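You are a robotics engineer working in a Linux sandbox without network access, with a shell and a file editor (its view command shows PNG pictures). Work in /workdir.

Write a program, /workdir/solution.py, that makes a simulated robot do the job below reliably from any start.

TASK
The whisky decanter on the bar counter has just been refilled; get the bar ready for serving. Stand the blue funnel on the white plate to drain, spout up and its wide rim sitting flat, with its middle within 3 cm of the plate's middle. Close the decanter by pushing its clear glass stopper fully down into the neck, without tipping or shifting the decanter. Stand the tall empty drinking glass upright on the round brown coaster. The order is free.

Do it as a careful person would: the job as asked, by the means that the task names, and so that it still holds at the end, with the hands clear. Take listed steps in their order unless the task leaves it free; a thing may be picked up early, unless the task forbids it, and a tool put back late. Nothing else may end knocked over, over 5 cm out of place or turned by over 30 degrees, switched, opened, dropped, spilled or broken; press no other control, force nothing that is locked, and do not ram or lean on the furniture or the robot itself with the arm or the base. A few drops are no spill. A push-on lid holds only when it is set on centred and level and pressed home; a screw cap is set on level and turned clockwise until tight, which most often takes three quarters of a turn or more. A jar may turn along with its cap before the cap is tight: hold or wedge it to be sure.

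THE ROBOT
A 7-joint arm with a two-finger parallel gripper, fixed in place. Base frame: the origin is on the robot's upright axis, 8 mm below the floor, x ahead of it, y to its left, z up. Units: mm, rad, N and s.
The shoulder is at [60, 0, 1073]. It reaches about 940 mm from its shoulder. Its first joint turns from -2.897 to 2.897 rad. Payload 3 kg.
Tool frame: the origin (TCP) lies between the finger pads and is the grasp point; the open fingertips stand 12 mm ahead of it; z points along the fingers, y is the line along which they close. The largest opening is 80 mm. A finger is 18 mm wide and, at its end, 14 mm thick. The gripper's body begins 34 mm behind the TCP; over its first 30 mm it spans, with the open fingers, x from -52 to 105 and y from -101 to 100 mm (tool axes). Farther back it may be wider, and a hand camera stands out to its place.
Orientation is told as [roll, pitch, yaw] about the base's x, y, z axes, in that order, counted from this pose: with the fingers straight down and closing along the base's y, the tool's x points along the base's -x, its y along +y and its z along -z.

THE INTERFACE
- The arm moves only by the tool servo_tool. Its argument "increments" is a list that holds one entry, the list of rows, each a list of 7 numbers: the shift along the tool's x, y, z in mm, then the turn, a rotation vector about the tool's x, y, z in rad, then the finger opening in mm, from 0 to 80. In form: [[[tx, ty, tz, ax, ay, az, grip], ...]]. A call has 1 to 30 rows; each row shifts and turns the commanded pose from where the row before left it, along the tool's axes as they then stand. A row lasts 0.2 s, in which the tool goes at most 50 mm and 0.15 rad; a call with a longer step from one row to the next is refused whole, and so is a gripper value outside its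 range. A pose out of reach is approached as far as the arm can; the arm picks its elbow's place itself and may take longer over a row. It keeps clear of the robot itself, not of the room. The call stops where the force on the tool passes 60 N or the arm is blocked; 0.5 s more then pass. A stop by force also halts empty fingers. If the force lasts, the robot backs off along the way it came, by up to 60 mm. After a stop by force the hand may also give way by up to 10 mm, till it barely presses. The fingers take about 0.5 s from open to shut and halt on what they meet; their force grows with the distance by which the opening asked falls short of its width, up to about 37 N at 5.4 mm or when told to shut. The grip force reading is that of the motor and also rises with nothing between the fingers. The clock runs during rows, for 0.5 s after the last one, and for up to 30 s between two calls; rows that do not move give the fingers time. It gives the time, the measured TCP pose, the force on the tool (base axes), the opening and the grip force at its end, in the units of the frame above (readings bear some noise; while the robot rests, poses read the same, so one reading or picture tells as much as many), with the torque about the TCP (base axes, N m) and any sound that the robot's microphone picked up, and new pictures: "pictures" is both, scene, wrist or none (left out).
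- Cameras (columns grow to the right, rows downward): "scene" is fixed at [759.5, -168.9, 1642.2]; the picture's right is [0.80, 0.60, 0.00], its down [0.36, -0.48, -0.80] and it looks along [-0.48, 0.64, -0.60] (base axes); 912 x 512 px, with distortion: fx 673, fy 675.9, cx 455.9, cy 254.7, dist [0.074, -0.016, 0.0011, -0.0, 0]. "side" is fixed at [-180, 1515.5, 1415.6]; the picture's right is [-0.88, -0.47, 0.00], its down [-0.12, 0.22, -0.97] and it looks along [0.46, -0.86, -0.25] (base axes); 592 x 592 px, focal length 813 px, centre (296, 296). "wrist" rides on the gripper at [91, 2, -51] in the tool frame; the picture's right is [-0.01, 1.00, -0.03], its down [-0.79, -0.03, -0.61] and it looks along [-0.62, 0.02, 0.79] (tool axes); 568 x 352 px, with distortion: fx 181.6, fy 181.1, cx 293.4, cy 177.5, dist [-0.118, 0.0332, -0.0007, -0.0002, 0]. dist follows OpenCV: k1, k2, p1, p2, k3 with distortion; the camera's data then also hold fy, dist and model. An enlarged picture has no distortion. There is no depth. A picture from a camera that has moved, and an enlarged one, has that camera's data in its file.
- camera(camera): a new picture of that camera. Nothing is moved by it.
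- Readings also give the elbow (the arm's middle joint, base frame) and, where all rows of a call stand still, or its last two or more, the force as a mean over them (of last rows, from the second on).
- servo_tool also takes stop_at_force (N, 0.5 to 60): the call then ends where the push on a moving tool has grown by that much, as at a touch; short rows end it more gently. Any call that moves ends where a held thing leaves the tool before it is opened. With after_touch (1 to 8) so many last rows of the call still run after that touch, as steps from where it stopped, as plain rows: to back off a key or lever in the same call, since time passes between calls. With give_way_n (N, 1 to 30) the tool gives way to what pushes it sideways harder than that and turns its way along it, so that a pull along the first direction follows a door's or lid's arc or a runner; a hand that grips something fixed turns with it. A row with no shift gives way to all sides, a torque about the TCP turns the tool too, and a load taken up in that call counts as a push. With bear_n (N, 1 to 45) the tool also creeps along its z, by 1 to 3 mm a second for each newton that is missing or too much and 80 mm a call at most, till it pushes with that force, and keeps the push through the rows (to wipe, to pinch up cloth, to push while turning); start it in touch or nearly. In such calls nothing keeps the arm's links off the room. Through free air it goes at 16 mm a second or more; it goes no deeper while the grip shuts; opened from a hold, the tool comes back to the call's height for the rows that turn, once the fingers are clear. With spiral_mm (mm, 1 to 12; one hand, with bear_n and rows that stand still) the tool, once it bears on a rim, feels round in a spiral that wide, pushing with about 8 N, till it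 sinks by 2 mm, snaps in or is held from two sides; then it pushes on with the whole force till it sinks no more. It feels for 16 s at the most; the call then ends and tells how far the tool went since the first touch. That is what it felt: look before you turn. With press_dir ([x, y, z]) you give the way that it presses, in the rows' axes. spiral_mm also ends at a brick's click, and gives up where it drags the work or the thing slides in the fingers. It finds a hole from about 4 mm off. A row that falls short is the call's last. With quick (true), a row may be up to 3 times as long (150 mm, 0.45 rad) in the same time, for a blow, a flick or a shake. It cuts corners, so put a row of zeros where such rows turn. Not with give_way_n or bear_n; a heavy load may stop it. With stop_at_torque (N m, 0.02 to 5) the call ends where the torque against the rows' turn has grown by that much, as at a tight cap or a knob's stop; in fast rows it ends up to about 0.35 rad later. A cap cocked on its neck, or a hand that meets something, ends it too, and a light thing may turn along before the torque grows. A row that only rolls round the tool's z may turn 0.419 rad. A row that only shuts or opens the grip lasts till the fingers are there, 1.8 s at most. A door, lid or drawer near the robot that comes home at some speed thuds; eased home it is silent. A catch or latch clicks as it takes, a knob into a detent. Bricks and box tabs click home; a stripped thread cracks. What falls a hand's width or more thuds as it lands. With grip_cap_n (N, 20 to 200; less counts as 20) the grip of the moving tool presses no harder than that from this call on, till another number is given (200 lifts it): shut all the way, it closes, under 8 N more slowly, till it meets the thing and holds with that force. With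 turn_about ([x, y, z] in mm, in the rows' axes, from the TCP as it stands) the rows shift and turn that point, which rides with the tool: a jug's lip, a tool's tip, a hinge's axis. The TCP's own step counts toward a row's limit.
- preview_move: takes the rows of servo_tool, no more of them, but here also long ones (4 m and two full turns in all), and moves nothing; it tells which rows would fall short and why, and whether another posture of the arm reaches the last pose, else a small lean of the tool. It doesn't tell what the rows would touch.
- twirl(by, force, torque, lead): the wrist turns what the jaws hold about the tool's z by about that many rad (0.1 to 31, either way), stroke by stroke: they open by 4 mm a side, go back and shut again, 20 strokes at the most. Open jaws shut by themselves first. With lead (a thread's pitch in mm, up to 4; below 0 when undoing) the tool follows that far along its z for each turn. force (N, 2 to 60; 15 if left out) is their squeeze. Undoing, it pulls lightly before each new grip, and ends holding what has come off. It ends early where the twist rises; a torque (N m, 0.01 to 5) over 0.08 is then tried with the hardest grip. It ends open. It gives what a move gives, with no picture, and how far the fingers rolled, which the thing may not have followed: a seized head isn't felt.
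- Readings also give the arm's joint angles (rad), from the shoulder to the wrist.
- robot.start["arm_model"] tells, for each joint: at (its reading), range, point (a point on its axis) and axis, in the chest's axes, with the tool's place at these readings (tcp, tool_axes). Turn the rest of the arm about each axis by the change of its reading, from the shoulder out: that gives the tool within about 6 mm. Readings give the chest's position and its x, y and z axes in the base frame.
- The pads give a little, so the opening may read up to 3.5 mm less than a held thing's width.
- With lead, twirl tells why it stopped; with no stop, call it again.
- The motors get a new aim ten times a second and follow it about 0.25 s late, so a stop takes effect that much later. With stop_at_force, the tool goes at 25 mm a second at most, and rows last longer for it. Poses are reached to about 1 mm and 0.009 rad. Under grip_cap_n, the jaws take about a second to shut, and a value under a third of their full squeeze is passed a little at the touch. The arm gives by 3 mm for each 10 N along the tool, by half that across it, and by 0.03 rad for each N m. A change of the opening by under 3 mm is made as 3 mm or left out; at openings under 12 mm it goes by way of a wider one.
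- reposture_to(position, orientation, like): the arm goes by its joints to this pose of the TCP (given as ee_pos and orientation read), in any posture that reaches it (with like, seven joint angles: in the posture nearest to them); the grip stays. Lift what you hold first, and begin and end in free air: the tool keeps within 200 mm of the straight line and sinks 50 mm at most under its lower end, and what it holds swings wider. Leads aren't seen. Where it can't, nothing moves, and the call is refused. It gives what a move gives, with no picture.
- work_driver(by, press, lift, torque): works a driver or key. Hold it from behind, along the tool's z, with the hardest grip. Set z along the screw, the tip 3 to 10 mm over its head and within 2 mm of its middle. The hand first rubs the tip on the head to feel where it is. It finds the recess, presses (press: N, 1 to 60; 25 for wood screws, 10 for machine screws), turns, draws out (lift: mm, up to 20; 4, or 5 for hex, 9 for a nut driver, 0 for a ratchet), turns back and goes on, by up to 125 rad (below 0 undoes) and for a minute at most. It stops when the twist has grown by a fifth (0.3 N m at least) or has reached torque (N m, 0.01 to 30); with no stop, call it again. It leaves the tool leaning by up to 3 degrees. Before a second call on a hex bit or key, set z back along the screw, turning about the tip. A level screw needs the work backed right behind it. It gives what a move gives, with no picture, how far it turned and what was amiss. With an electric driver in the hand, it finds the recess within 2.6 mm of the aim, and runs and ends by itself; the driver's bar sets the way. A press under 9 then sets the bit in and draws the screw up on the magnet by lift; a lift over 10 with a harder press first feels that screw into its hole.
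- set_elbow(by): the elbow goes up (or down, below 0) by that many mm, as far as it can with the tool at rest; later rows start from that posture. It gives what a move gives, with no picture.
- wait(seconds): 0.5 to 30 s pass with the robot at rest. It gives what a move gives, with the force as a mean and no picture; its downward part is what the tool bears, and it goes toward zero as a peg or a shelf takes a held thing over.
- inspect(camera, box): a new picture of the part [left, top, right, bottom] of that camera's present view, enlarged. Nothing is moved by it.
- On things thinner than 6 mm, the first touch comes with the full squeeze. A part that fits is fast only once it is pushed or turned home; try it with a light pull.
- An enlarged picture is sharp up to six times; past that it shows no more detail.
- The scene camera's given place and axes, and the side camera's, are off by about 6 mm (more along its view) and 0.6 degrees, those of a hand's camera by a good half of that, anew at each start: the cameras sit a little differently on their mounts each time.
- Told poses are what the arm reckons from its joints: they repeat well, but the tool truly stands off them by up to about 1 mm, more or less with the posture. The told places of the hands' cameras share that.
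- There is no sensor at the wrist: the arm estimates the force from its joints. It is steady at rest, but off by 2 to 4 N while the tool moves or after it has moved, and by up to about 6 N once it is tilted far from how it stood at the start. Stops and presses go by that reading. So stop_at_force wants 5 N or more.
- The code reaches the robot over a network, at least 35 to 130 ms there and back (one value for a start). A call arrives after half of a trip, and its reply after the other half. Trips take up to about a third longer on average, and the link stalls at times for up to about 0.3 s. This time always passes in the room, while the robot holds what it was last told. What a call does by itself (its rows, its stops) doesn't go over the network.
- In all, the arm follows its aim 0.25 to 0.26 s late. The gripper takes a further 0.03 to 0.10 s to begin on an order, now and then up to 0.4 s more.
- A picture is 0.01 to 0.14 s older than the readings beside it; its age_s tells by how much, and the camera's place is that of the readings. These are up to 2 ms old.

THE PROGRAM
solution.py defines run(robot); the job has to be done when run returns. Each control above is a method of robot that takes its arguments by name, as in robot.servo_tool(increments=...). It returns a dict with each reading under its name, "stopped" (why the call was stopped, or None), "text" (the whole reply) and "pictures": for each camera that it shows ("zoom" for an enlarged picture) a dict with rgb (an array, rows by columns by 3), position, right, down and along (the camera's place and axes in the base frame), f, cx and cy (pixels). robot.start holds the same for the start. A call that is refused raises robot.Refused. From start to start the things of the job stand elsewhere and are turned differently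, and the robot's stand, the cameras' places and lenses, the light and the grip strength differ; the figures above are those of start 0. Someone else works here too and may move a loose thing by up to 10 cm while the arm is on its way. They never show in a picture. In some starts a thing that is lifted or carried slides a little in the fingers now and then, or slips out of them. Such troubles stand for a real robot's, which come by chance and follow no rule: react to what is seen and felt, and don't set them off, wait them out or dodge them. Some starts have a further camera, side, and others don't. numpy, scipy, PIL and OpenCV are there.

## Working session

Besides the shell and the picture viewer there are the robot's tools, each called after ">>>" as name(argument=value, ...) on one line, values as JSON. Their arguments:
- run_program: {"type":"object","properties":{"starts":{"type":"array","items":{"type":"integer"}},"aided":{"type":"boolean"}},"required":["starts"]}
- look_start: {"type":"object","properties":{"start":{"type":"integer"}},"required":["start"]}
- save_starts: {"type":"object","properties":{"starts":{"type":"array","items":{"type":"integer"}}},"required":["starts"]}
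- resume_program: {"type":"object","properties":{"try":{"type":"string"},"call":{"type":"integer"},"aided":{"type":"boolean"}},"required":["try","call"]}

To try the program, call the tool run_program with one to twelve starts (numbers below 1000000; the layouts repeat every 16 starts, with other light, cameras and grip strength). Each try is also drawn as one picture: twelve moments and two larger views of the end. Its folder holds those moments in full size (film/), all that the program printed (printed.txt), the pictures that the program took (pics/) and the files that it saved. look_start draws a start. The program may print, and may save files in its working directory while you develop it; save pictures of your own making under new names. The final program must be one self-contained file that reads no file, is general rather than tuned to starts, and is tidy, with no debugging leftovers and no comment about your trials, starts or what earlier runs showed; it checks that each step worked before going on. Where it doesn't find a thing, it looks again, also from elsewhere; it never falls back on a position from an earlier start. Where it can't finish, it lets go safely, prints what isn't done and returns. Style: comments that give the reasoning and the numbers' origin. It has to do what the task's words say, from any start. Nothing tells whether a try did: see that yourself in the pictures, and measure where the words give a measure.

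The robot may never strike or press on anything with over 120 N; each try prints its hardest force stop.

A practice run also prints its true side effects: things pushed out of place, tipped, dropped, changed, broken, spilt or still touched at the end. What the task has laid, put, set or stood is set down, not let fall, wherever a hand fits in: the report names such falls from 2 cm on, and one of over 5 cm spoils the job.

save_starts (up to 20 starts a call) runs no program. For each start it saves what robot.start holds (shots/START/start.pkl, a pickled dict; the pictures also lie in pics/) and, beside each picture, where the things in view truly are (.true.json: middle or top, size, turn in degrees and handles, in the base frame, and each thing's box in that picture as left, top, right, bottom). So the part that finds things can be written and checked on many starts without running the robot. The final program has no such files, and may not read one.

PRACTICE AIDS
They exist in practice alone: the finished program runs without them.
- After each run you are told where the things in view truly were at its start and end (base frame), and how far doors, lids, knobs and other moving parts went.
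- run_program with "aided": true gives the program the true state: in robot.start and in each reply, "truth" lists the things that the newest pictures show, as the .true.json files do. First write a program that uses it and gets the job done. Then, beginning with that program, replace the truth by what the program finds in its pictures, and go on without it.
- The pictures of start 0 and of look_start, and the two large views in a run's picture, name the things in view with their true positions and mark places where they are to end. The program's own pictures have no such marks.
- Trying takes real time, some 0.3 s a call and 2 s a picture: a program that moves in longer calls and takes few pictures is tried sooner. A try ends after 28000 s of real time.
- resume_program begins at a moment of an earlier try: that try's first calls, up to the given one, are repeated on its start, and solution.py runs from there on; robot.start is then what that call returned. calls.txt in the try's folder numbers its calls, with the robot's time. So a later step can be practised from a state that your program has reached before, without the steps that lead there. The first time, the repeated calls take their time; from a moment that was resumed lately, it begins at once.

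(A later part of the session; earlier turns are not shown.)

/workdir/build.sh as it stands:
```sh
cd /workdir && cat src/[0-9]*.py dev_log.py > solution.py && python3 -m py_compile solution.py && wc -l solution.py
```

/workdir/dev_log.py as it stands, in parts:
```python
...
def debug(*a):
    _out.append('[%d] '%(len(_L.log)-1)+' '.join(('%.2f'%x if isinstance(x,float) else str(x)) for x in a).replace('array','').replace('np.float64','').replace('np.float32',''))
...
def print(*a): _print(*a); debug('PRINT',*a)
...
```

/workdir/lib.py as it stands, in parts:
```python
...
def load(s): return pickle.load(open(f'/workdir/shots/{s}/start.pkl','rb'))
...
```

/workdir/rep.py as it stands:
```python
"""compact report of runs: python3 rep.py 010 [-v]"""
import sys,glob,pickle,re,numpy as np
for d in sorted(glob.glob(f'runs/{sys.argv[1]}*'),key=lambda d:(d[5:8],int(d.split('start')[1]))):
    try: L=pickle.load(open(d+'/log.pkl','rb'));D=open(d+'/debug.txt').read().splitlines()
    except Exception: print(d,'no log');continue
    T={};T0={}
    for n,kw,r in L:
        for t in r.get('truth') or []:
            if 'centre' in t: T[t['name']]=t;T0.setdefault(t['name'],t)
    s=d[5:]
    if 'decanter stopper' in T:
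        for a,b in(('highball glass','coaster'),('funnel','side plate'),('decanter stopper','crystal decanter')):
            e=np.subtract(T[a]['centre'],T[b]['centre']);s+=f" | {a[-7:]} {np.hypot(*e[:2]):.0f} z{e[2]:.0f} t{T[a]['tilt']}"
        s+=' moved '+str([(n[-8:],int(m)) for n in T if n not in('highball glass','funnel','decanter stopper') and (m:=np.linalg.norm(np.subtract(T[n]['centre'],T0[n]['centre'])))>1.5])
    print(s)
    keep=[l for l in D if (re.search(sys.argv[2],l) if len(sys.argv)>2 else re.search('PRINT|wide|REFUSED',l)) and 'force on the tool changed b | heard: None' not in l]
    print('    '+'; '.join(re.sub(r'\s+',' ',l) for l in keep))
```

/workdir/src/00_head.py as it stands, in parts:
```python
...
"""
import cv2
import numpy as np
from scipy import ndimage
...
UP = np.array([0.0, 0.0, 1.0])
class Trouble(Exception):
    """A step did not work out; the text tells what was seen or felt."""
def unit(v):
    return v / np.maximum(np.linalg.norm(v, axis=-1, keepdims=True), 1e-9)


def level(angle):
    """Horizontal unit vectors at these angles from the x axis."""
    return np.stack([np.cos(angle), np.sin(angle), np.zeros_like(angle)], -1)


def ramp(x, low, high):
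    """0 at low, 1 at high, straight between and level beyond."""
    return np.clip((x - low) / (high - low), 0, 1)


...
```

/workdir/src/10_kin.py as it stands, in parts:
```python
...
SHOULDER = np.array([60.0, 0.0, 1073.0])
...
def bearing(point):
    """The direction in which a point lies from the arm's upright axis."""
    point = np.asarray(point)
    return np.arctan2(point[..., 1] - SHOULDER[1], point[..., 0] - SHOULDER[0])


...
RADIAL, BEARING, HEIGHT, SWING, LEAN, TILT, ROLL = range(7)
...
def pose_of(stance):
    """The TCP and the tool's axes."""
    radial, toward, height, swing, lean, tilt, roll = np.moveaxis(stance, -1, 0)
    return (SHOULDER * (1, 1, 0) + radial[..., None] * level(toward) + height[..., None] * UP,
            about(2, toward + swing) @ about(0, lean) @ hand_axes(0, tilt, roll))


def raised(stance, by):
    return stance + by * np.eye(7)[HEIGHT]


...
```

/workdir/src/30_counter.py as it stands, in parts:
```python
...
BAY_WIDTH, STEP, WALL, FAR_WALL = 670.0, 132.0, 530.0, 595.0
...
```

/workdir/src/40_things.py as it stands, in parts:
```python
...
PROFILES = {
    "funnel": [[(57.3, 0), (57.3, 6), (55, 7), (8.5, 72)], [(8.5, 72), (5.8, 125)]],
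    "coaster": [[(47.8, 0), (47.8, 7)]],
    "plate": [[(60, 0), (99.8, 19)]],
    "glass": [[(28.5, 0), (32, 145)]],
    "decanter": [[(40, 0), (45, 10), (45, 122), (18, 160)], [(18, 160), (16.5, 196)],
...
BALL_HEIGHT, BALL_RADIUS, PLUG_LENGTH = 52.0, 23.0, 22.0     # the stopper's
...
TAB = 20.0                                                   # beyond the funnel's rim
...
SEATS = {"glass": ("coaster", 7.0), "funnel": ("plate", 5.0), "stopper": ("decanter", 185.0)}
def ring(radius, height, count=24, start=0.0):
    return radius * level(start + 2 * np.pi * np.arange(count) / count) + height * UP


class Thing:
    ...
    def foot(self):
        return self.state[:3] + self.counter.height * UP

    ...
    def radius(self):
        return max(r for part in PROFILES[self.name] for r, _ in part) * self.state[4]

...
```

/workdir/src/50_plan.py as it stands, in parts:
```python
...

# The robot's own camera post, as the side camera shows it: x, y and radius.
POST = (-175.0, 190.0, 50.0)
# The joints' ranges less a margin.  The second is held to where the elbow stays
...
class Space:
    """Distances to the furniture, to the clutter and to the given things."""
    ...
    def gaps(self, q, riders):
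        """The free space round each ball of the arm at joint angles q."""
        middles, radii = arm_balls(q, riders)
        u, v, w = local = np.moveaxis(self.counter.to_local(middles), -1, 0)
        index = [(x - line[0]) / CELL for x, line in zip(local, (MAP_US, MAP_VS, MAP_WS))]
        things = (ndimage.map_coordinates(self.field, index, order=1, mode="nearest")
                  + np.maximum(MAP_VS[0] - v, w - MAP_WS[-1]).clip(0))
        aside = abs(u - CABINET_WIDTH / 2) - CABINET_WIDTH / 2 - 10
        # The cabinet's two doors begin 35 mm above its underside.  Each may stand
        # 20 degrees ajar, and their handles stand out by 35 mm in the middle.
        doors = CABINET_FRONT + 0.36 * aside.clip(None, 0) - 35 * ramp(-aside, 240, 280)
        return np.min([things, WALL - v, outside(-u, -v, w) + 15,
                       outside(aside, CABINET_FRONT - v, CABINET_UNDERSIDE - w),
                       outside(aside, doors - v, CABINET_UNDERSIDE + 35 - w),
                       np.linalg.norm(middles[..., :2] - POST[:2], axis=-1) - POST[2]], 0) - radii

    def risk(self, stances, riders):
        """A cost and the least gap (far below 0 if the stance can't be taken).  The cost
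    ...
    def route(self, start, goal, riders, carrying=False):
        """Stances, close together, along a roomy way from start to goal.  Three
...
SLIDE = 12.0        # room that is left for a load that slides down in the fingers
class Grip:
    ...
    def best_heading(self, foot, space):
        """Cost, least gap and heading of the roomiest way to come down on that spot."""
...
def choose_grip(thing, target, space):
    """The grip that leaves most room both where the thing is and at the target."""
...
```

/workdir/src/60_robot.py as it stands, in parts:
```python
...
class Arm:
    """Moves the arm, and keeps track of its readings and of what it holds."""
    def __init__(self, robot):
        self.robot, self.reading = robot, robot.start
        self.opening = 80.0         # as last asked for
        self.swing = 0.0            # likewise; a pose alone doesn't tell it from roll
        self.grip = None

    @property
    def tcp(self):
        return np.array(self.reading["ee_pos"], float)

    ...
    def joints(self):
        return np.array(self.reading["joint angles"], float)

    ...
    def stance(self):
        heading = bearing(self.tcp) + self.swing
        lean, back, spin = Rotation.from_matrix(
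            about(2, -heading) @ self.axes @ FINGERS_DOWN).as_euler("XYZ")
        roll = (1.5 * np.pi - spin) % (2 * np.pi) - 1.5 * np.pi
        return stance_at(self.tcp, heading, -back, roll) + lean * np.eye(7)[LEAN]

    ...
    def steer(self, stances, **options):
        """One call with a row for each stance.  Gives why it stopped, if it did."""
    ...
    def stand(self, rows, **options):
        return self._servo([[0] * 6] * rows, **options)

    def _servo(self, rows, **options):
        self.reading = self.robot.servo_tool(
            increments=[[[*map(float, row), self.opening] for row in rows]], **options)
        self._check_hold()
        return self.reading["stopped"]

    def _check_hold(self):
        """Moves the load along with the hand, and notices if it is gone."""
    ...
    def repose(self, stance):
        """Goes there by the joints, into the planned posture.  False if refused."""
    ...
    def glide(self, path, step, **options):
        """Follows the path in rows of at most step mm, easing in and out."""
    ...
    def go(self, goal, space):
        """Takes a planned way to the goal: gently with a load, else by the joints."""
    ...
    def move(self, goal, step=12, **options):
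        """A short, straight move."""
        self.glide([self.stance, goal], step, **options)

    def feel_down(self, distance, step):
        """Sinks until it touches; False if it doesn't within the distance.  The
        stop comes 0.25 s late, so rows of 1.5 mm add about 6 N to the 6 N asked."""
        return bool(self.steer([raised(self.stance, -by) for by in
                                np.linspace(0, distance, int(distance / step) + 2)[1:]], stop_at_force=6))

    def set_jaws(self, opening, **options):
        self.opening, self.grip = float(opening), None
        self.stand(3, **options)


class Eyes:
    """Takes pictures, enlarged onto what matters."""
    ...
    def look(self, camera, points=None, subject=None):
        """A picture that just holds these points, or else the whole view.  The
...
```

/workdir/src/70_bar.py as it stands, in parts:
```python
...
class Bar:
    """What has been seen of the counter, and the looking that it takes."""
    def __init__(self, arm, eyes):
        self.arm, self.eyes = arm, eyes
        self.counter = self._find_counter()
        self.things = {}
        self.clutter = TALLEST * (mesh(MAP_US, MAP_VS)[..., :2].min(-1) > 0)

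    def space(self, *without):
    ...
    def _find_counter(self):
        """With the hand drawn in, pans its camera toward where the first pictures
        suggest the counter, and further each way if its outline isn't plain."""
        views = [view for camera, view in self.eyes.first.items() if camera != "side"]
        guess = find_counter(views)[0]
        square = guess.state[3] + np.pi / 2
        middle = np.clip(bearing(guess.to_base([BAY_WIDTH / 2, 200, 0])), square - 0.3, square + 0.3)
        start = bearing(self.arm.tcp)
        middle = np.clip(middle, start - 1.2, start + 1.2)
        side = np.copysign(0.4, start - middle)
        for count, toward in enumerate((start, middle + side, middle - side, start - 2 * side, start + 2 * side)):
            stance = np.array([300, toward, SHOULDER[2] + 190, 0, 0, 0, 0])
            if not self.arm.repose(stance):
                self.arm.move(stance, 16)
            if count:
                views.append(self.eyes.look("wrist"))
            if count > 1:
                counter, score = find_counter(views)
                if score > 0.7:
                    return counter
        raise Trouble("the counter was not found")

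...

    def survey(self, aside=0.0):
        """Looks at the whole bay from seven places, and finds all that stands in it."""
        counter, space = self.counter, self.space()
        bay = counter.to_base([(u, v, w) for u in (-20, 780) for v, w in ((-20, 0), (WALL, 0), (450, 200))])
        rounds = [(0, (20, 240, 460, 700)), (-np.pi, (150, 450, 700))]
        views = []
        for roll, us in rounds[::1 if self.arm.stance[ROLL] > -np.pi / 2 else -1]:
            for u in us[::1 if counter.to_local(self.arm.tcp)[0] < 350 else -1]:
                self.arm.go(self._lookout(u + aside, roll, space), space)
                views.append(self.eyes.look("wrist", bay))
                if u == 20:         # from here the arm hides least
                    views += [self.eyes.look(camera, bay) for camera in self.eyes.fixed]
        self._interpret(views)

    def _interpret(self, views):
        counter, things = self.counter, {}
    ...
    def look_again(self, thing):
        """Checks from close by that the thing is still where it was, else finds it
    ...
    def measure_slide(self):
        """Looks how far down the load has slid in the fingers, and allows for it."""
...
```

View /workdir/v/a.png

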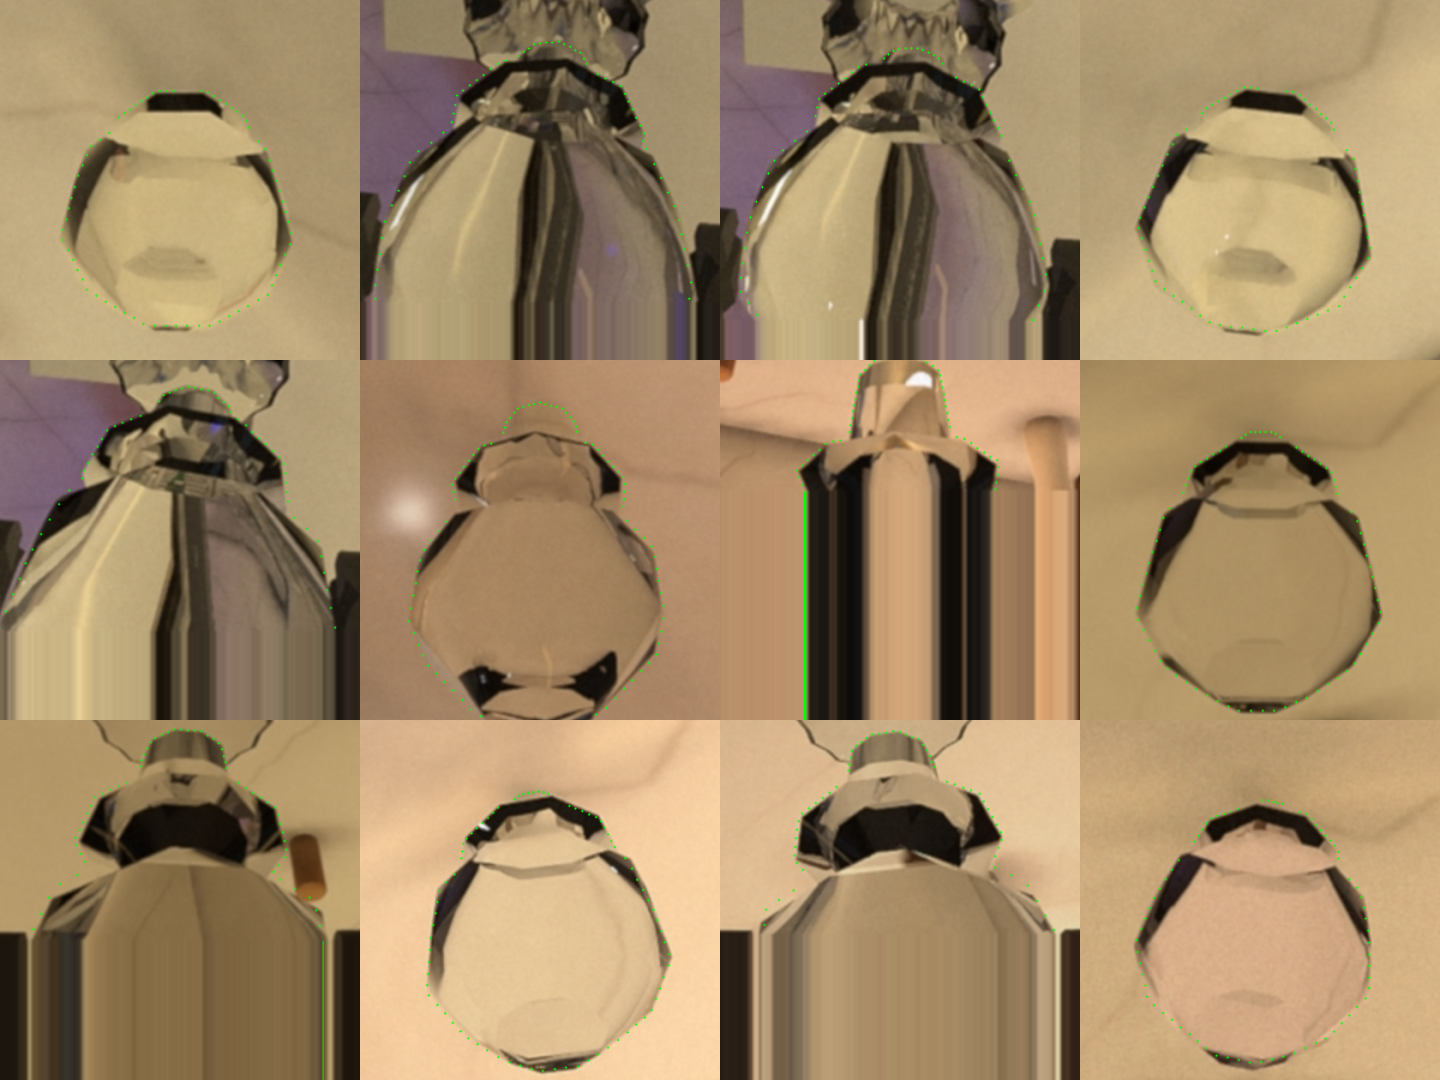

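```bash
cd /workdir && cat > ed.py <<'E'
def sub(f,a,b):
    p='/workdir/src/'+f; s=open(p).read(); assert s.count(a)==1,(f,a,s.count(a)); open(p,'w').write(s.replace(a,b))
E
python3 - <<'E'
from ed import sub
sub('50_plan.py','''# The robot's own camera post, as the side camera shows it: x, y and radius.
POST = (-175.0, 190.0, 50.0)''','''# The post on the robot's stand, as the side camera shows it: x, y and radius.
POST = (-175.0, 190.0, 50.0)''')
sub('50_plan.py','''        return np.min([things, WALL - v,''','''        # The post's head is out of the cameras' sight; it gets twice the room.
        post = POST[2] * (1 + ramp(middles[..., 2], 1470, 1520))
        return np.min([things, WALL - v,''')
sub('50_plan.py','axis=-1) - POST[2]], 0)','axis=-1) - post], 0)')
sub('60_robot.py','''        roll = (1.5 * np.pi - spin) % (2 * np.pi) - 1.5 * np.pi
''','''        # Of the rolls that lie whole turns apart, the last joint tells the true one.
        roll = 2 * np.pi * np.round((self.joints[6] + self.swing + spin) / (2 * np.pi)) - spin
''')
sub('60_robot.py','''        self.grip = None

    @property
    def tcp''','''        self.grip = None
        self.sounds = ""

    @property
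    def tcp''')
sub('60_robot.py','''        self._check_hold()
        return self.reading["stopped"]''','''        self.sounds += str(self.reading.get("heard") or "")
        self._check_hold()
        return self.reading["stopped"]''')
sub('60_robot.py','''                self.grip = None
                raise''','''                self.grip, load.state[2] = None, 0
                raise''')
sub('60_robot.py','''    def feel_down(self, distance, step):''','''    def feel_down(self, distance):''')
sub('60_robot.py','int(distance / step) + 2','int(distance / 1.5) + 2')
sub('70_bar.py','''            stance = np.array([300, toward, SHOULDER[2] + 190, 0, 0, 0, 0])
            if not self.arm.repose(stance):
                self.arm.move(stance, 16)
''','''            # Beyond a bearing of 1.4 the forearm would near the post.
            stance = np.array([300, min(toward, 1.4), SHOULDER[2] + 190, 0, 0, 0, 0])
            with suppress(Trouble):         # a picture from short of there serves too
                if not self.arm.repose(stance):
                    self.arm.move(stance, 16)
''')
sub('00_head.py','import cv2\n','from contextlib import suppress\n\nimport cv2\n')
sub('70_bar.py','''        self.things = {}
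''','''        self.things = {}
        self.pressed = False        # whether the stopper has been pushed home
''')
sub('70_bar.py','''    def survey(self, aside=0.0):
        """Looks at the whole bay from seven places, and finds all that stands in it."""
''','''    def survey(self):
        """Finds all that stands in the bay; while a thing is missing, from other places."""
        for aside in (0, 70, -70):
            self._interpret(self._tour(aside))
            if len(self.things) == len(PROFILES):
                return
        print("Not found:", ", ".join(name for name in PROFILES if name not in self.things))

    def _tour(self, aside):
        """Pictures of the whole bay: seven by the hand camera, one by each of the others."""
''')
sub('70_bar.py','''        self._interpret(views)

''','''        return views

''')
E
cat > src/80_jobs.py <<'E'
# ---------------------------------------------------------------- the job

def seat_of(name, bar):
    """The middle of the place on which the thing's foot is to end."""
    base, height = SEATS[name]
    return bar.things[base].foot + height * bar.things[base].state[4] * UP


def in_sight(name, bar):
    return name in bar.things and SEATS[name][0] in bar.things


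def on_seat(name, bar):
    """Within 17 mm the glass is wholly on the coaster, and the funnel in the plate's well."""
    return in_sight(name, bar) and np.linalg.norm(bar.things[name].foot - seat_of(name, bar)) < 17


def heading_at(grip, foot, space):
    _, gap, heading = grip.best_heading(foot, space)
    debug("head", grip.thing.name, grip.tilt, grip.roll, gap, heading - bearing(foot))
    if gap < -15:       # the clutter's map errs on the large side by about so much
        raise Trouble(f"there is no room to handle the {grip.thing.name}")
    return heading


def grasp(name, arm, bar):
    """Hovers over the thing, makes sure of its place, comes down and takes hold."""
    thing = bar.things[name]
    for _ in range(4):
        space = bar.space(thing)
        grip = choose_grip(thing, seat_of(name, bar), space)
        heading = heading_at(grip, thing.foot, space)
        arm.go(raised(grip.stance(thing.foot, heading), grip.hover), bar.space())
        if bar.look_again(thing) < 10:
            break
    else:
        raise Trouble(f"the {name} does not stay put")
    grip.origin, grip.spin = grip.stance(thing.foot, heading), thing.state[3] - heading
    arm.move(raised(grip.origin, grip.hover - 12))
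    arm.move(grip.origin, 5, stop_at_force=8)
    arm.set_jaws(grip.width + 7)        # shutting from close by doesn't knock it
    arm.set_jaws(0)
    debug("gap", arm.gap, arm.force)
    if abs(arm.gap - grip.width) > 7:
        raise Trouble(f"the fingers shut to {arm.gap:.0f} mm, not on the {name}")
    arm.grip = grip


def bring_over(name, above, arm, bar):
    """Lifts the held thing, and carries it to so far above its seat."""
    grip, base = arm.grip, bar.things[SEATS[name][0]]

    def goal(heading):
        # The plate's flat well is only just wide enough for the funnel's rim and tab together.
        aside = (name == "funnel") * TAB / 2 * level(grip.spin + heading)
        return grip.stance(seat_of(name, bar) + above * UP - aside, heading)

    arm.move(raised(grip.origin, grip.hover - 21), 6)
    for _ in range(4):
        space = bar.space(grip.thing)
        heading = heading_at(grip, seat_of(name, bar), space)
        path = space.route(arm.stance, goal(heading), arm.riders, carrying=True)
        # The glass would hide the coaster, so it halts short for the look.
        way_left = np.linalg.norm(pose_of(path)[0] - pose_of(path[-1])[0], axis=1)
        halt = np.argmax(way_left <= (85 if name == "glass" else 0.1))
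        arm.glide(path[:halt + 1], 14)
        if bar.look_again(base) < 10:
            return arm.glide([*path[halt:], goal(heading)], 14)
    raise Trouble(f"the {base.name} does not stay put")


def let_go(arm, grip):
    """Opens the fingers, first only just, and lifts them clear."""
    arm.set_jaws(min(arm.gap + 8, 80))
    arm.set_jaws(80)
    arm.move(raised(arm.stance, grip.hover))


def stand_on_seat(name, arm, bar):
    # The funnel clears the plate's 14 mm rim even if it slides to its spout's tip.
    above = 40 if name == "funnel" else 30
    grasp(name, arm, bar)
    bring_over(name, above, arm, bar)
    if not arm.feel_down(above + 12):
        raise Trouble(f"the {name} met nothing to stand on")
    debug("touch", bar.things[name].foot - seat_of(name, bar), arm.gap)
    let_go(arm, arm.grip)


def insert_stopper(arm, bar):
    stopper = arm.grip.thing
    bring_over("stopper", PLUG_LENGTH + SLIDE + 12, arm, bar)
    seat, heading = seat_of("stopper", bar), arm.stance[BEARING] + arm.stance[SWING]
    bar.measure_slide()
    # A centred plug first touches 2 mm short of home; one that is over 3 mm off catches
    # in the mouth 9 mm short.  The camera errs most along its view, so that is searched first.
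    entered = seat[2] + 5.5
    for offset in (np.zeros(3), *ring(3.5, 0, 4, heading)[[0, 2, 1, 3]]):
        arm.move(arm.grip.stance(seat + offset + (PLUG_LENGTH + 6) * UP, heading), 5, stop_at_force=8)
        if not arm.feel_down(PLUG_LENGTH + 16):
            raise Trouble("the stopper met no neck")
        if stopper.foot[2] > entered:
            bar.measure_slide()
        debug("touch", stopper.foot - seat, arm.gap)
        if stopper.foot[2] <= entered:
            return
        arm.move(raised(arm.stance, 15), 5)
    raise Trouble("the stopper did not enter the neck")


def press_home(arm):
    """Pushes down in stages until the stopper snaps in, so no harder than it needs."""
    # The arm is twice as soft along the tool as across it.  Creeping in this
    # direction therefore makes a vertical force, which doesn't tip the decanter.
    way = unit(-UP @ arm.axes * (0.5, 0.5, 1))
    for force in (15, 25, 35, 45):
        if "snap" not in arm.sounds:
            arm.stand(8, bear_n=force, press_dir=way.tolist())
            debug("press", force, arm.tcp, arm.force, arm.gap, arm.sounds)
    if "snap" not in arm.sounds:
        # A fit takes up to 42 N and the force reading may be 6 N off; 2.5 mm add 8 N.
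        arm.nudge(2.5 * way)
        debug("press", "more", arm.tcp, arm.force, arm.gap, arm.sounds)
    arm.stand(8, bear_n=3, press_dir=way.tolist())


def close_decanter(name, arm, bar):
    loose_in_neck = on_seat(name, bar)
    arm.sounds = ""
    grasp(name, arm, bar)
    if not loose_in_neck:
        insert_stopper(arm, bar)
    grip, arm.grip = arm.grip, None         # the neck has it now, and it is not to be lifted again
    press_home(arm)
    bar.pressed = "snap" in arm.sounds
    let_go(arm, grip)


JOBS = {"glass": stand_on_seat, "funnel": stand_on_seat, "stopper": close_decanter}
ATTEMPTS = 4        # for each job


def rise(by, arm, bar):
    """Lifts the hand by so much, or as far as the cabinet leaves room."""
    way = raised(arm.stance, np.linspace(0, by, 13)[:, None])
    gaps = Space(bar.counter, 0 * bar.clutter, []).risk(way, arm.riders)[1]
    arm.move(way[gaps >= min(gaps[0], 12)][-1], 6)


def free_hand(arm, bar):
    """After trouble.  A load is set down where it came from, or failing that where it is."""
    grip = arm.grip
    if grip:
        with suppress(Trouble):
            rise(25, arm, bar)
            arm.go(raised(grip.origin, 30), bar.space(grip.thing))
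    with suppress(Trouble):
        while arm.grip:
            if arm.feel_down(40) or grip.thing.state[2] < 0:
                return let_go(arm, grip)
    with suppress(Trouble):
        if arm.gap > 3:         # fingers that are shut on nothing rise first, as they are
            arm.set_jaws(80)
        rise(50, arm, bar)
    arm.set_jaws(80)


def serve(arm, bar):
    """Surveys and works by turns, until a survey shows nothing more to try.
    Gives the jobs that are left."""
    tries, left = dict.fromkeys(JOBS, 0), list(JOBS)
    for _ in range(ATTEMPTS * len(JOBS) + 1):
        try:
            bar.survey()
            left = [name for name in JOBS if not on_seat(name, bar) or name == "stopper" and not bar.pressed]
            # A job that has failed twice gives way to the others.
            todo = sorted((name for name in left if tries[name] < ATTEMPTS), key=lambda name: tries[name] // 2)
            todo = [name for name in todo if in_sight(name, bar)]
            if not todo:
                break
            for name in todo:
                tries[name] += 1
                JOBS[name](name, arm, bar)
        except Trouble as trouble:
            print(f"Looking again, because {trouble}.")
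            free_hand(arm, bar)
    return left


def run(robot):
    arm, left = Arm(robot), list(JOBS)
    try:
        left = serve(arm, Bar(arm, Eyes(robot, arm)))
    except Trouble as trouble:
        print(f"Giving up, because {trouble}.")
    for name in left:
        print(f"Not done: the {name} is not in its place at the {SEATS[name][0]}.")
    if not left:
        print("The bar is ready.")
E
python3 - <<'E'
from ed import sub
sub('60_robot.py','''    def _servo(self, rows, **options):
        self.reading = self.robot.servo_tool(
            increments=[[[*map(float, row), self.opening] for row in rows]], **options)
''','''    def nudge(self, shift):
        """A step along the tool's axes, and time for it to take effect."""
        return self._servo([[*shift, 0, 0, 0]] + [[0] * 6] * 4)

    def _servo(self, rows, **options):
        try:
            self.reading = self.robot.servo_tool(
                increments=[[[*map(float, row), self.opening] for row in rows]], **options)
        except self.robot.Refused as refusal:
            raise Trouble(f"a move was refused: {refusal}") from refusal
''')
sub('60_robot.py','''        return bool(self.steer([raised(self.stance, -by) for by in
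                                np.linspace(0, distance, int(distance / 1.5) + 2)[1:]], stop_at_force=6))''','''        depths = np.linspace(0, distance, min(int(distance / 1.5) + 2, 31))[1:, None]
        return bool(self.steer(raised(self.stance, -depths), stop_at_force=6))''')
E
sh build.sh; grep -n "increments\|commanded" -r /workdir/*.md 2>/dev/null | head
```

```text
1504 solution.py
```

>>> run_program(starts=[68,67,69,70,72,73,74,75,76,77,78,79], aided=true)

```text
start 68: the program ran to its end; ended at 200 s after 102 calls; force stops 0; side effects: none; picture: runs/012_start68/film.png
truly, at the start (base frame, mm): funnel middle [342.0, 499.0, 973.0], turned -25.0 degrees; side plate middle [173.0, 657.0, 921.0], turned -24.0 degrees; crystal decanter middle [450.0, 246.0, 1014.0], turned -34.0 degrees; highball glass middle [447.0, 611.0, 983.0], turned -48.0 degrees; coaster middle [314.0, 882.0, 914.0], turned -92.0 degrees
truly, at the end (base frame, mm): funnel middle [172.0, 659.0, 979.0], turned -6.0 degrees; side plate middle [173.0, 657.0, 921.0], turned -24.0 degrees; crystal decanter middle [450.0, 248.0, 1014.0], turned -34.0 degrees; highball glass middle [314.0, 883.0, 990.0], turned -57.0 degrees; coaster middle [314.0, 882.0, 914.0], turned -92.0 degrees; decanter stopper middle [450.0, 248.0, 1134.0], turned -60.0 degrees; drink can middle [667.0, 333.0, 972.0], turned -141.0 degrees; whisky tumbler middle [609.0, 490.0, 1448.0], turned -35.0 degrees; whisky tumbler middle [526.0, 569.0, 1448.0], turned -40.0 degrees
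truly, parts that move: left bar cabinet drawer slides from 0 (shut) to 408 (open) mm: 0 at the start, 0 to 0 on the way, 0 at the end
The bar is ready.

start 67: the program ran to its end; ended at 196 s after 108 calls; force stops 0; side effects: none; picture: runs/012_start67/film.png
truly, at the start (base frame, mm): funnel middle [410.0, 299.0, 976.0], turned -24.0 degrees; side plate middle [237.0, 559.0, 923.0], turned 32.0 degrees; crystal decanter middle [498.0, 171.0, 1017.0], turned -140.0 degrees; highball glass middle [487.0, 546.0, 986.0], turned 135.0 degrees; coaster middle [344.0, 742.0, 917.0], turned -161.0 degrees; whisky tumbler middle [674.0, 408.0, 1451.0], turned -43.0 degrees; whisky tumbler middle [602.0, 496.0, 1451.0], turned -48.0 degrees; whisky tumbler middle [528.0, 588.0, 1451.0], turned -56.0 degrees; decanter stopper middle [576.0, 369.0, 951.0], turned -51.0 degrees
truly, at the end (base frame, mm): funnel middle [238.0, 559.0, 982.0], turned 4.0 degrees; side plate middle [237.0, 559.0, 923.0], turned 32.0 degrees; crystal decanter middle [498.0, 171.0, 1017.0], turned -140.0 degrees; highball glass middle [343.0, 742.0, 993.0], turned 152.0 degrees; coaster middle [344.0, 742.0, 917.0], turned -161.0 degrees; decanter stopper middle [498.0, 171.0, 1136.0], turned -65.0 degrees; whisky tumbler middle [674.0, 408.0, 1451.0], turned -43.0 degrees; whisky tumbler middle [602.0, 496.0, 1451.0], turned -48.0 degrees
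truly, parts that move: left bar cabinet drawer slides from 0 (shut) to 408 (open) mm: 0 at the start, 0 to 0 on the way, 0 at the end
The bar is ready.

start 69: the program ran to its end; ended at 191 s after 102 calls; force stops 0; side effects: none; picture: runs/012_start69/film.png
truly, at the start (base frame, mm): funnel middle [429.0, 331.0, 981.0], turned 174.0 degrees; side plate middle [227.0, 430.0, 928.0], turned 41.0 degrees; crystal decanter middle [501.0, 148.0, 1022.0], turned -23.0 degrees; highball glass middle [496.0, 490.0, 991.0], turned 166.0 degrees; coaster middle [326.0, 725.0, 922.0], turned 79.0 degrees; decanter stopper middle [603.0, 324.0, 956.0], turned -39.0 degrees
truly, at the end (base frame, mm): funnel middle [227.0, 430.0, 987.0], turned -159.0 degrees; side plate middle [227.0, 430.0, 928.0], turned 41.0 degrees; crystal decanter middle [501.0, 148.0, 1022.0], turned -23.0 degrees; highball glass middle [326.0, 725.0, 998.0], turned -174.0 degrees; coaster middle [326.0, 725.0, 922.0], turned 79.0 degrees; decanter stopper middle [501.0, 148.0, 1141.0], turned -52.0 degrees
truly, parts that move: left bar cabinet drawer slides from 0 (shut) to 408 (open) mm: 0 at the start, 0 to 0 on the way, 0 at the end
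The bar is ready.

start 70: the program ran to its end; ended at 216 s after 108 calls; force stops 0; side effects: none; picture: runs/012_start70/film.png
truly, at the start (base frame, mm): funnel middle [328.0, 432.0, 984.0], turned -141.0 degrees; side plate middle [179.0, 664.0, 932.0], turned 85.0 degrees; crystal decanter middle [430.0, 268.0, 1026.0], turned -130.0 degrees; highball glass middle [417.0, 555.0, 995.0], turned -64.0 degrees; coaster middle [346.0, 884.0, 925.0], turned -28.0 degrees; decanter stopper middle [495.0, 438.0, 960.0], turned -46.0 degrees; whisky tumbler middle [427.0, 652.0, 1459.0], turned -51.0 degrees; wine cork middle [589.0, 515.0, 944.0], turned -46.0 degrees
truly, at the end (base frame, mm): funnel middle [179.0, 665.0, 991.0], turned -137.0 degrees; side plate middle [179.0, 664.0, 932.0], turned 85.0 degrees; crystal decanter middle [430.0, 267.0, 1026.0], turned -130.0 degrees; highball glass middle [347.0, 885.0, 1002.0], turned -58.0 degrees; coaster middle [346.0, 884.0, 925.0], turned -28.0 degrees; decanter stopper middle [430.0, 267.0, 1145.0], turned -37.0 degrees
truly, parts that move: left bar cabinet drawer slides from 0 (shut) to 408 (open) mm: 0 at the start, 0 to 0 on the way, 0 at the end
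The bar is ready.

start 72: the program ran to its end; ended at 196 s after 105 calls; force stops 0; side effects: none; picture: runs/012_start72/film.png
truly, at the start (base frame, mm): funnel middle [246.0, 412.0, 979.0], turned 141.0 degrees; side plate middle [69.0, 667.0, 926.0], turned -48.0 degrees; crystal decanter middle [389.0, 294.0, 1020.0], turned -180.0 degrees; highball glass middle [407.0, 610.0, 989.0], turned 143.0 degrees; coaster middle [393.0, 815.0, 920.0], turned 69.0 degrees
truly, at the end (base frame, mm): funnel middle [69.0, 669.0, 985.0], turned -162.0 degrees; side plate middle [69.0, 667.0, 926.0], turned -48.0 degrees; crystal decanter middle [388.0, 294.0, 1020.0], turned -180.0 degrees; highball glass middle [392.0, 817.0, 996.0], turned 150.0 degrees; coaster middle [393.0, 815.0, 920.0], turned 69.0 degrees; decanter stopper middle [388.0, 294.0, 1139.0], turned -22.0 degrees
truly, parts that move: left bar cabinet drawer slides from 0 (shut) to 408 (open) mm: 0 at the start, 0 to 0 on the way, 0 at the end
The bar is ready.

start 73: the program ran to its end; ended at 215 s after 111 calls; force stops 0; side effects: none; picture: runs/012_start73/film.png
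truly, at the start (base frame, mm): funnel middle [501.0, 88.0, 971.0], turned -162.0 degrees; side plate middle [457.0, 367.0, 919.0], turned 137.0 degrees; crystal decanter middle [635.0, -28.0, 1012.0], turned -170.0 degrees; highball glass middle [698.0, 228.0, 981.0], turned -176.0 degrees; coaster middle [657.0, 557.0, 912.0], turned 17.0 degrees; whisky tumbler middle [574.0, 456.0, 1446.0], turned -60.0 degrees
truly, at the end (base frame, mm): funnel middle [457.0, 368.0, 977.0], turned -130.0 degrees; side plate middle [457.0, 367.0, 919.0], turned 137.0 degrees; crystal decanter middle [635.0, -27.0, 1012.0], turned -170.0 degrees; highball glass middle [656.0, 557.0, 988.0], turned -148.0 degrees; coaster middle [657.0, 557.0, 912.0], turned 17.0 degrees; decanter stopper middle [635.0, -27.0, 1132.0], turned 83.0 degrees; gift box middle [888.0, -39.0, 969.0], turned -70.0 degrees; whisky tumbler middle [788.0, 181.0, 1446.0], turned -49.0 degrees
truly, parts that move: left bar cabinet drawer slides from 0 (shut) to 408 (open) mm: 0 at the start, 0 to 0 on the way, 0 at the end
The bar is ready.

start 74: the program ran to its end; ended at 185 s after 106 calls; force stops 0; side effects: none; picture: runs/012_start74/film.png
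truly, at the start (base frame, mm): funnel middle [341.0, 504.0, 969.0], turned -130.0 degrees; side plate middle [106.0, 456.0, 916.0], turned -120.0 degrees; crystal decanter middle [563.0, 410.0, 1010.0], turned -177.0 degrees; highball glass middle [321.0, 678.0, 979.0], turned -12.0 degrees; coaster middle [169.0, 755.0, 910.0], turned -114.0 degrees; whisky tumbler middle [420.0, 667.0, 1443.0], turned -4.0 degrees; decanter stopper middle [491.0, 558.0, 944.0], turned -7.0 degrees
truly, at the end (base frame, mm): funnel middle [106.0, 456.0, 975.0], turned -106.0 degrees; side plate middle [106.0, 456.0, 916.0], turned -120.0 degrees; crystal decanter middle [563.0, 409.0, 1010.0], turned -177.0 degrees; highball glass middle [169.0, 752.0, 986.0], turned 14.0 degrees; coaster middle [169.0, 755.0, 910.0], turned -114.0 degrees; decanter stopper middle [563.0, 409.0, 1129.0], turned -16.0 degrees; wine bottle middle [727.0, 533.0, 1056.0], turned 38.0 degrees; whisky tumbler middle [420.0, 667.0, 1443.0], turned -4.0 degrees
truly, parts that move: left bar cabinet drawer slides from 0 (shut) to 408 (open) mm: 0 at the start, 0 to 0 on the way, 0 at the end
The bar is ready.

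start 75: the program ran to its end; ended at 214 s after 115 calls; force stops 0; side effects: none; picture: runs/012_start75/film.png
truly, at the start (base frame, mm): funnel middle [313.0, 320.0, 978.0], turned -51.0 degrees; side plate middle [152.0, 461.0, 926.0], turned -39.0 degrees; crystal decanter middle [456.0, 143.0, 1019.0], turned -142.0 degrees; highball glass middle [419.0, 535.0, 988.0], turned -77.0 degrees; coaster middle [242.0, 726.0, 919.0], turned 83.0 degrees; whisky tumbler middle [525.0, 469.0, 1453.0], turned -35.0 degrees; whisky tumbler middle [433.0, 542.0, 1453.0], turned -44.0 degrees; decanter stopper middle [528.0, 339.0, 954.0], turned -39.0 degrees; whisky tumbler middle [344.0, 614.0, 1453.0], turned -29.0 degrees; shot glass middle [533.0, 602.0, 1438.0], turned -53.0 degrees; marmalade jar middle [562.0, 489.0, 972.0], turned 41.0 degrees; succulent middle [648.0, 309.0, 968.0], turned -158.0 degrees; wine cork middle [605.0, 419.0, 938.0], turned -39.0 degrees
truly, at the end (base frame, mm): funnel middle [152.0, 463.0, 984.0], turned -21.0 degrees; side plate middle [152.0, 462.0, 926.0], turned -39.0 degrees; crystal decanter middle [456.0, 143.0, 1019.0], turned -142.0 degrees; highball glass middle [244.0, 727.0, 995.0], turned -53.0 degrees; coaster middle [242.0, 726.0, 919.0], turned 83.0 degrees; decanter stopper middle [456.0, 143.0, 1139.0], turned 33.0 degrees; succulent middle [648.0, 309.0, 968.0], turned -158.0 degrees; whisky tumbler middle [525.0, 469.0, 1453.0], turned -35.0 degrees
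truly, parts that move: left glass cabinet left door turns from 0 (shut) to 92 (open) degrees: 0 at the start, 0 to 0 on the way, 0 at the end; left bar cabinet drawer slides from 0 (shut) to 408 (open) mm: 0 at the start, 0 to 0 on the way, 0 at the end; left glass cabinet right door turns from 0 (shut) to 92 (open) degrees: 0 at the start, 0 to 0 on the way, 0 at the end
The bar is ready.

start 76: the program ran to its end; ended at 201 s after 102 calls; force stops 0; side effects: none; picture: runs/012_start76/film.png
truly, at the start (base frame, mm): funnel middle [514.0, 135.0, 985.0], turned 114.0 degrees; side plate middle [588.0, 384.0, 933.0], turned -146.0 degrees; crystal decanter middle [533.0, -53.0, 1027.0], turned 65.0 degrees; highball glass middle [740.0, 183.0, 996.0], turned 86.0 degrees; coaster middle [864.0, 290.0, 926.0], turned -170.0 degrees
truly, at the end (base frame, mm): funnel middle [589.0, 384.0, 992.0], turned 154.0 degrees; side plate middle [588.0, 384.0, 933.0], turned -146.0 degrees; crystal decanter middle [533.0, -53.0, 1027.0], turned 65.0 degrees; highball glass middle [864.0, 289.0, 1003.0], turned 91.0 degrees; coaster middle [864.0, 290.0, 926.0], turned -170.0 degrees; decanter stopper middle [533.0, -53.0, 1146.0], turned -165.0 degrees
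truly, parts that move: left bar cabinet drawer slides from 0 (shut) to 408 (open) mm: 0 at the start, 0 to 0 on the way, 0 at the end
The bar is ready.

start 77: the program ran to its end; ended at 208 s after 108 calls; force stops 0; side effects: none; picture: runs/012_start77/film.png
truly, at the start (base frame, mm): funnel middle [245.0, 434.0, 987.0], turned -48.0 degrees; side plate middle [116.0, 594.0, 934.0], turned 38.0 degrees; crystal decanter middle [384.0, 334.0, 1028.0], turned 144.0 degrees; highball glass middle [441.0, 589.0, 997.0], turned -38.0 degrees; coaster middle [174.0, 801.0, 928.0], turned 123.0 degrees
truly, at the end (base frame, mm): funnel middle [116.0, 597.0, 993.0], turned -3.0 degrees; side plate middle [116.0, 594.0, 934.0], turned 38.0 degrees; crystal decanter middle [385.0, 333.0, 1028.0], turned 144.0 degrees; highball glass middle [174.0, 802.0, 1004.0], turned -22.0 degrees; coaster middle [174.0, 801.0, 928.0], turned 123.0 degrees; decanter stopper middle [385.0, 333.0, 1147.0], turned 175.0 degrees; green tea box middle [596.0, 340.0, 984.0], turned -130.0 degrees
truly, parts that move: left bar cabinet drawer slides from 0 (shut) to 408 (open) mm: 0 at the start, 0 to 0 on the way, 0 at the end
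The bar is ready.

start 78: the program ran to its end; ended at 446 s after 260 calls; force stops 1, the hardest at 60 N; side effects: none; picture: runs/012_start78/film.png
truly, at the start (base frame, mm): funnel middle [281.0, 240.0, 972.0], turned -102.0 degrees; side plate middle [99.0, 523.0, 919.0], turned -125.0 degrees; crystal decanter middle [427.0, 134.0, 1013.0], turned 91.0 degrees; highball glass middle [394.0, 496.0, 982.0], turned -25.0 degrees; coaster middle [218.0, 701.0, 913.0], turned 62.0 degrees; whisky tumbler middle [304.0, 592.0, 1447.0], turned -32.0 degrees; whisky tumbler middle [390.0, 517.0, 1447.0], turned -47.0 degrees
truly, at the end (base frame, mm): funnel middle [96.0, 530.0, 980.0], turned 40.0 degrees; side plate middle [99.0, 523.0, 919.0], turned -125.0 degrees; crystal decanter middle [426.0, 134.0, 1013.0], turned 91.0 degrees; highball glass middle [213.0, 705.0, 989.0], turned -4.0 degrees; coaster middle [218.0, 701.0, 913.0], turned 62.0 degrees; whisky tumbler middle [304.0, 592.0, 1447.0], turned -32.0 degrees; whisky tumbler middle [390.0, 517.0, 1447.0], turned -47.0 degrees
truly, parts that move: left glass cabinet right door turns from 0 (shut) to 92 (open) degrees: 0 at the start, 0 to 0 on the way, 0 at the end; left glass cabinet left door turns from 0 (shut) to 92 (open) degrees: 11.7 at the start, 11.7 to 11.7 on the way, 11.7 at the end; left bar cabinet drawer slides from 0 (shut) to 408 (open) mm: 0 at the start, 0 to 0 on the way, 0 at the end
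Looking again, because the glass slipped out of the fingers.
Looking again, because the arm fell short: stopped in row 12: the force on the tool passed its limit at 60 N (the readings are from after the stop); the commanded pose is now the measured one.
Looking again, because the funnel slipped out of the fingers.
The bar is ready.

start 79: the program ran to its end; ended at 197 s after 105 calls; force stops 0; side effects: none; picture: runs/012_start79/film.png
truly, at the start (base frame, mm): funnel middle [465.0, 120.0, 975.0], turned 68.0 degrees; side plate middle [508.0, 359.0, 923.0], turned -179.0 degrees; crystal decanter middle [444.0, -81.0, 1016.0], turned -137.0 degrees; highball glass middle [683.0, 162.0, 985.0], turned 125.0 degrees; coaster middle [702.0, 417.0, 916.0], turned -32.0 degrees; decanter stopper middle [641.0, 0.0, 951.0], turned -88.0 degrees
truly, at the end (base frame, mm): funnel middle [510.0, 358.0, 982.0], turned 119.0 degrees; side plate middle [508.0, 359.0, 923.0], turned -179.0 degrees; crystal decanter middle [444.0, -81.0, 1016.0], turned -137.0 degrees; highball glass middle [703.0, 417.0, 992.0], turned 130.0 degrees; coaster middle [702.0, 417.0, 916.0], turned -32.0 degrees; decanter stopper middle [444.0, -81.0, 1136.0], turned -100.0 degrees
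truly, parts that move: left bar cabinet drawer slides from 0 (shut) to 408 (open) mm: 0 at the start, 0 to 0 on the way, 0 at the end
The bar is ready.
```

```bash
cd /workdir && python3 rep.py 012 'PRINT Loo|wide|REFUSED|more|Not f' | cut -c1-330; grep -v 'force on the tool changed b | heard: None' runs/012_start78/debug.txt | grep -Ev '^\[[0-9]+\] (coaster|plate|funnel|glass|decanter|stopper|\[)' | cut -c1-110
```

```text
012_start67 | l glass 1 z76 t0 | funnel 1 z59 t0 | stopper 0 z119 t0 moved [(' tumbler', 113)]
    [47] wide funnel 0.76 [58.7 82.3 0. ]
012_start68 | l glass 1 z76 t0 | funnel 2 z58 t0 | stopper 0 z120 t0 moved [('decanter', 2)]
    
012_start69 | l glass 0 z76 t0 | funnel 0 z59 t0 | stopper 0 z119 t0 moved []
    
012_start70 | l glass 1 z77 t0 | funnel 1 z59 t0 | stopper 0 z119 t0 moved [(' tumbler', 114)]
    
012_start72 | l glass 2 z76 t0 | funnel 2 z59 t0 | stopper 0 z119 t0 moved []
    
012_start73 | l glass 1 z76 t0 | funnel 1 z58 t0 | stopper 0 z120 t0 moved [(' tumbler', 348), ('ot glass', 160)]
    
012_start74 | l glass 3 z76 t0 | funnel 0 z59 t0 | stopper 0 z119 t0 moved []
    
012_start75 | l glass 2 z76 t0 | funnel 1 z58 t0 | stopper 0 z120 t0 moved []
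    [27] REFUSED reposture_to it found no way there; nothing moved [ 1.4 -0.9 -0. 2.2 0. 1.1 -2.6]; [28] REFUSED reposture_to it found no way there; nothing moved [ 1.4 -0.9 -0. 2.2 0. 1.1 -2.6]
012_start76 | l glass 1 z77 t0 | funnel 1 z59 t0 | stopper 0 z119 t0 moved []
    
012_start77 | l glass 1 z76 t0 | funnel 3 z59 t0 | stopper 0 z119 t0 moved []
    
012_start78 | l glass 6 z76 t0 | funnel 8 z61 t2 | stopper 0 z119 t0 moved [(' tumbler', 114)]
    [22] REFUSED reposture_to it found no way there; nothing moved [ 1.6 -0.9 -0. 2.1 0. 1.6 -3.1]; [24] REFUSED reposture_to it found no way there; nothing moved [ 1.6 -0.9 -0. 2.1 0. 1.6 -3.1]; [42] PRINT Looking again, because the glass slipped out of the fingers.; [48] REFUSED reposture_to it found no way there; nothing move
012_start79 | l glass 1 z76 t0 | funnel 2 z59 t0 | stopper 0 z120 t0 moved []
    
[22] REFUSED reposture_to it found no way there; nothing moved [ 1.6 -0.9 -0.   2.1  0.   1.6 -3.1]
[24] REFUSED reposture_to it found no way there; nothing moved [ 1.6 -0.9 -0.   2.1  0.   1.6 -3.1]
[33] ERR dz -0.0 co 1.1 pl 1.8 fu 0.8 gl 0.5 de 0.5 st 0.3
[33] head glass 0.85 -3.14 40.78 0.00
[36] close glass 0.91 [2. 0. 0.]
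[40] gap 64.00 [-0.2  1.9  0.9]
[41] head glass 0.85 -3.14 38.92 -0.16
[42]   ! stopped in row 7: the held thing left the tool; th | heard: None
[42] PRINT Looking again, because the glass slipped out of the fingers.
[48] REFUSED reposture_to it found no way there; nothing moved [ 1.7 -0.9 -0.1  2.2  0.1  1.4 -3.1]
[49] REFUSED reposture_to it found no way there; nothing moved [ 1.7 -0.9 -0.1  2.2  0.1  1.4 -3.1]
[66] REFUSED reposture_to it found no way there; nothing moved [ 1.5 -0.9 -0.   2.2  0.1  1.6  0.9]
[74] ERR dz 0.4 co 1.2 pl 1.5 fu 0.8 gl 0.0 de 0.3 st 0.5
[74] head glass 0.85 -3.14 46.81 0.00
[78] close glass 0.90 [ 1.5 -0.5  0. ]
[82] gap 63.20 [-0.3  0.1  1. ]
[83] head glass 0.85 -3.14 39.20 -0.16
[86] close coaster 0.60 [-1.  1.  0.]
[88] touch [-1.4  1.3  0.5] 62.20
[91] head funnel 0.50 -3.14 46.61 -1.60
[95] close funnel 0.84 [ 1.  -0.5  0. ]
[99] gap 16.80 [ 3.  -0.6 -1.2]
[100]   ! stopped in row 12: the force on the tool passed it | heard: None
[100] PRINT Looking again, because the arm fell short: stopped in row 12: the force on the tool passed its lim
[113] REFUSED reposture_to it found no way there; nothing moved [ 1.6 -0.9 -0.   2.3  0.   1.  -3. ]
[114] REFUSED reposture_to it found no way there; nothing moved [ 1.6 -0.9 -0.   2.3  0.   1.  -3. ]
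[129] ERR dz -0.4 co 1.0 pl 1.8 fu 0.9 gl 0.9 de 0.2 st 0.6
[129] head funnel 0.50 -3.14 46.57 -1.60
[134] close funnel 0.83 [ 0.5 -1.   0. ]
[138] gap 16.80 [1.5 1.4 2. ]
[139] head funnel 0.50 -3.14 65.40 0.00
[143]   ! stopped in row 12: the held thing left the tool; t | heard: None
[143] PRINT Looking again, because the funnel slipped out of the fingers.
[147] REFUSED reposture_to it found no way there; nothing moved [ 1.7 -0.9 -0.1  2.2  0.1  1.4 -3.1]
[148] REFUSED reposture_to it found no way there; nothing moved [ 1.7 -0.9 -0.1  2.2  0.1  1.4 -3.1]
[166] REFUSED reposture_to it found no way there; nothing moved [ 1.5 -0.9 -0.   2.2  0.1  1.6  0.8]
[173] ERR dz 1.8 co 1.2 pl 1.0 fu 6.6 gl 0.8 de 0.3 st 0.6
[173] head stopper 0.05 0 30.25 -0.16
[177] close stopper 0.56 [-1. -1.  0.]
[181] gap 47.80 [-0.3  1.2  2. ]
[182] head stopper 0.05 0 24.87 0.32
[187] close decanter 0.63 [-0.5  0.   0. ]
[189] close stopper 0.63 [ 0.   0.  -2.5]
[191] touch [-0.9 -0.5  2.5] 47.80
[192]   ! None | heard: snap
[192] press 15 [ 426.3  133.3 1145.9] [-2.2 -0.4 13.3] 47.80 snap
[196] head funnel 0.50 -3.14 63.33 0.00
[201] close funnel 0.50 [ 8.5 -6.5  0. ]
[204] wide funnel 0.72 [ 3.2 -8.7  0. ]
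[205] close funnel 0.55 [5.5 0.  0. ]
[205] head funnel 0.50 -3.14 62.37 0.00
[207] close funnel 0.47 [0.  2.5 0. ]
[211] gap 17.20 [-1.5  3.9  2.9]
[212] head funnel 0.50 -3.14 67.42 0.00
[214] close plate 0.56 [-0.5 -0.5  0. ]
[216] touch [-8.6 -4.3 -6.4] 17.20
[221] REFUSED reposture_to it found no way there; nothing moved [ 1.7 -0.9 -0.1  2.2  0.1  1.4 -3. ]
[223] REFUSED reposture_to it found no way there; nothing moved [ 1.7 -0.9 -0.1  2.2  0.1  1.4 -3. ]
[240] REFUSED reposture_to it found no way there; nothing moved [ 1.5 -0.9 -0.   2.2  0.   1.6  0.8]
[247] ERR dz 3.3 co 2.4 pl 0.8 fu 2.0 gl 2.3 de 0.5 st 0.5
[247] PRINT The bar is ready.
[247] cpu 63
```

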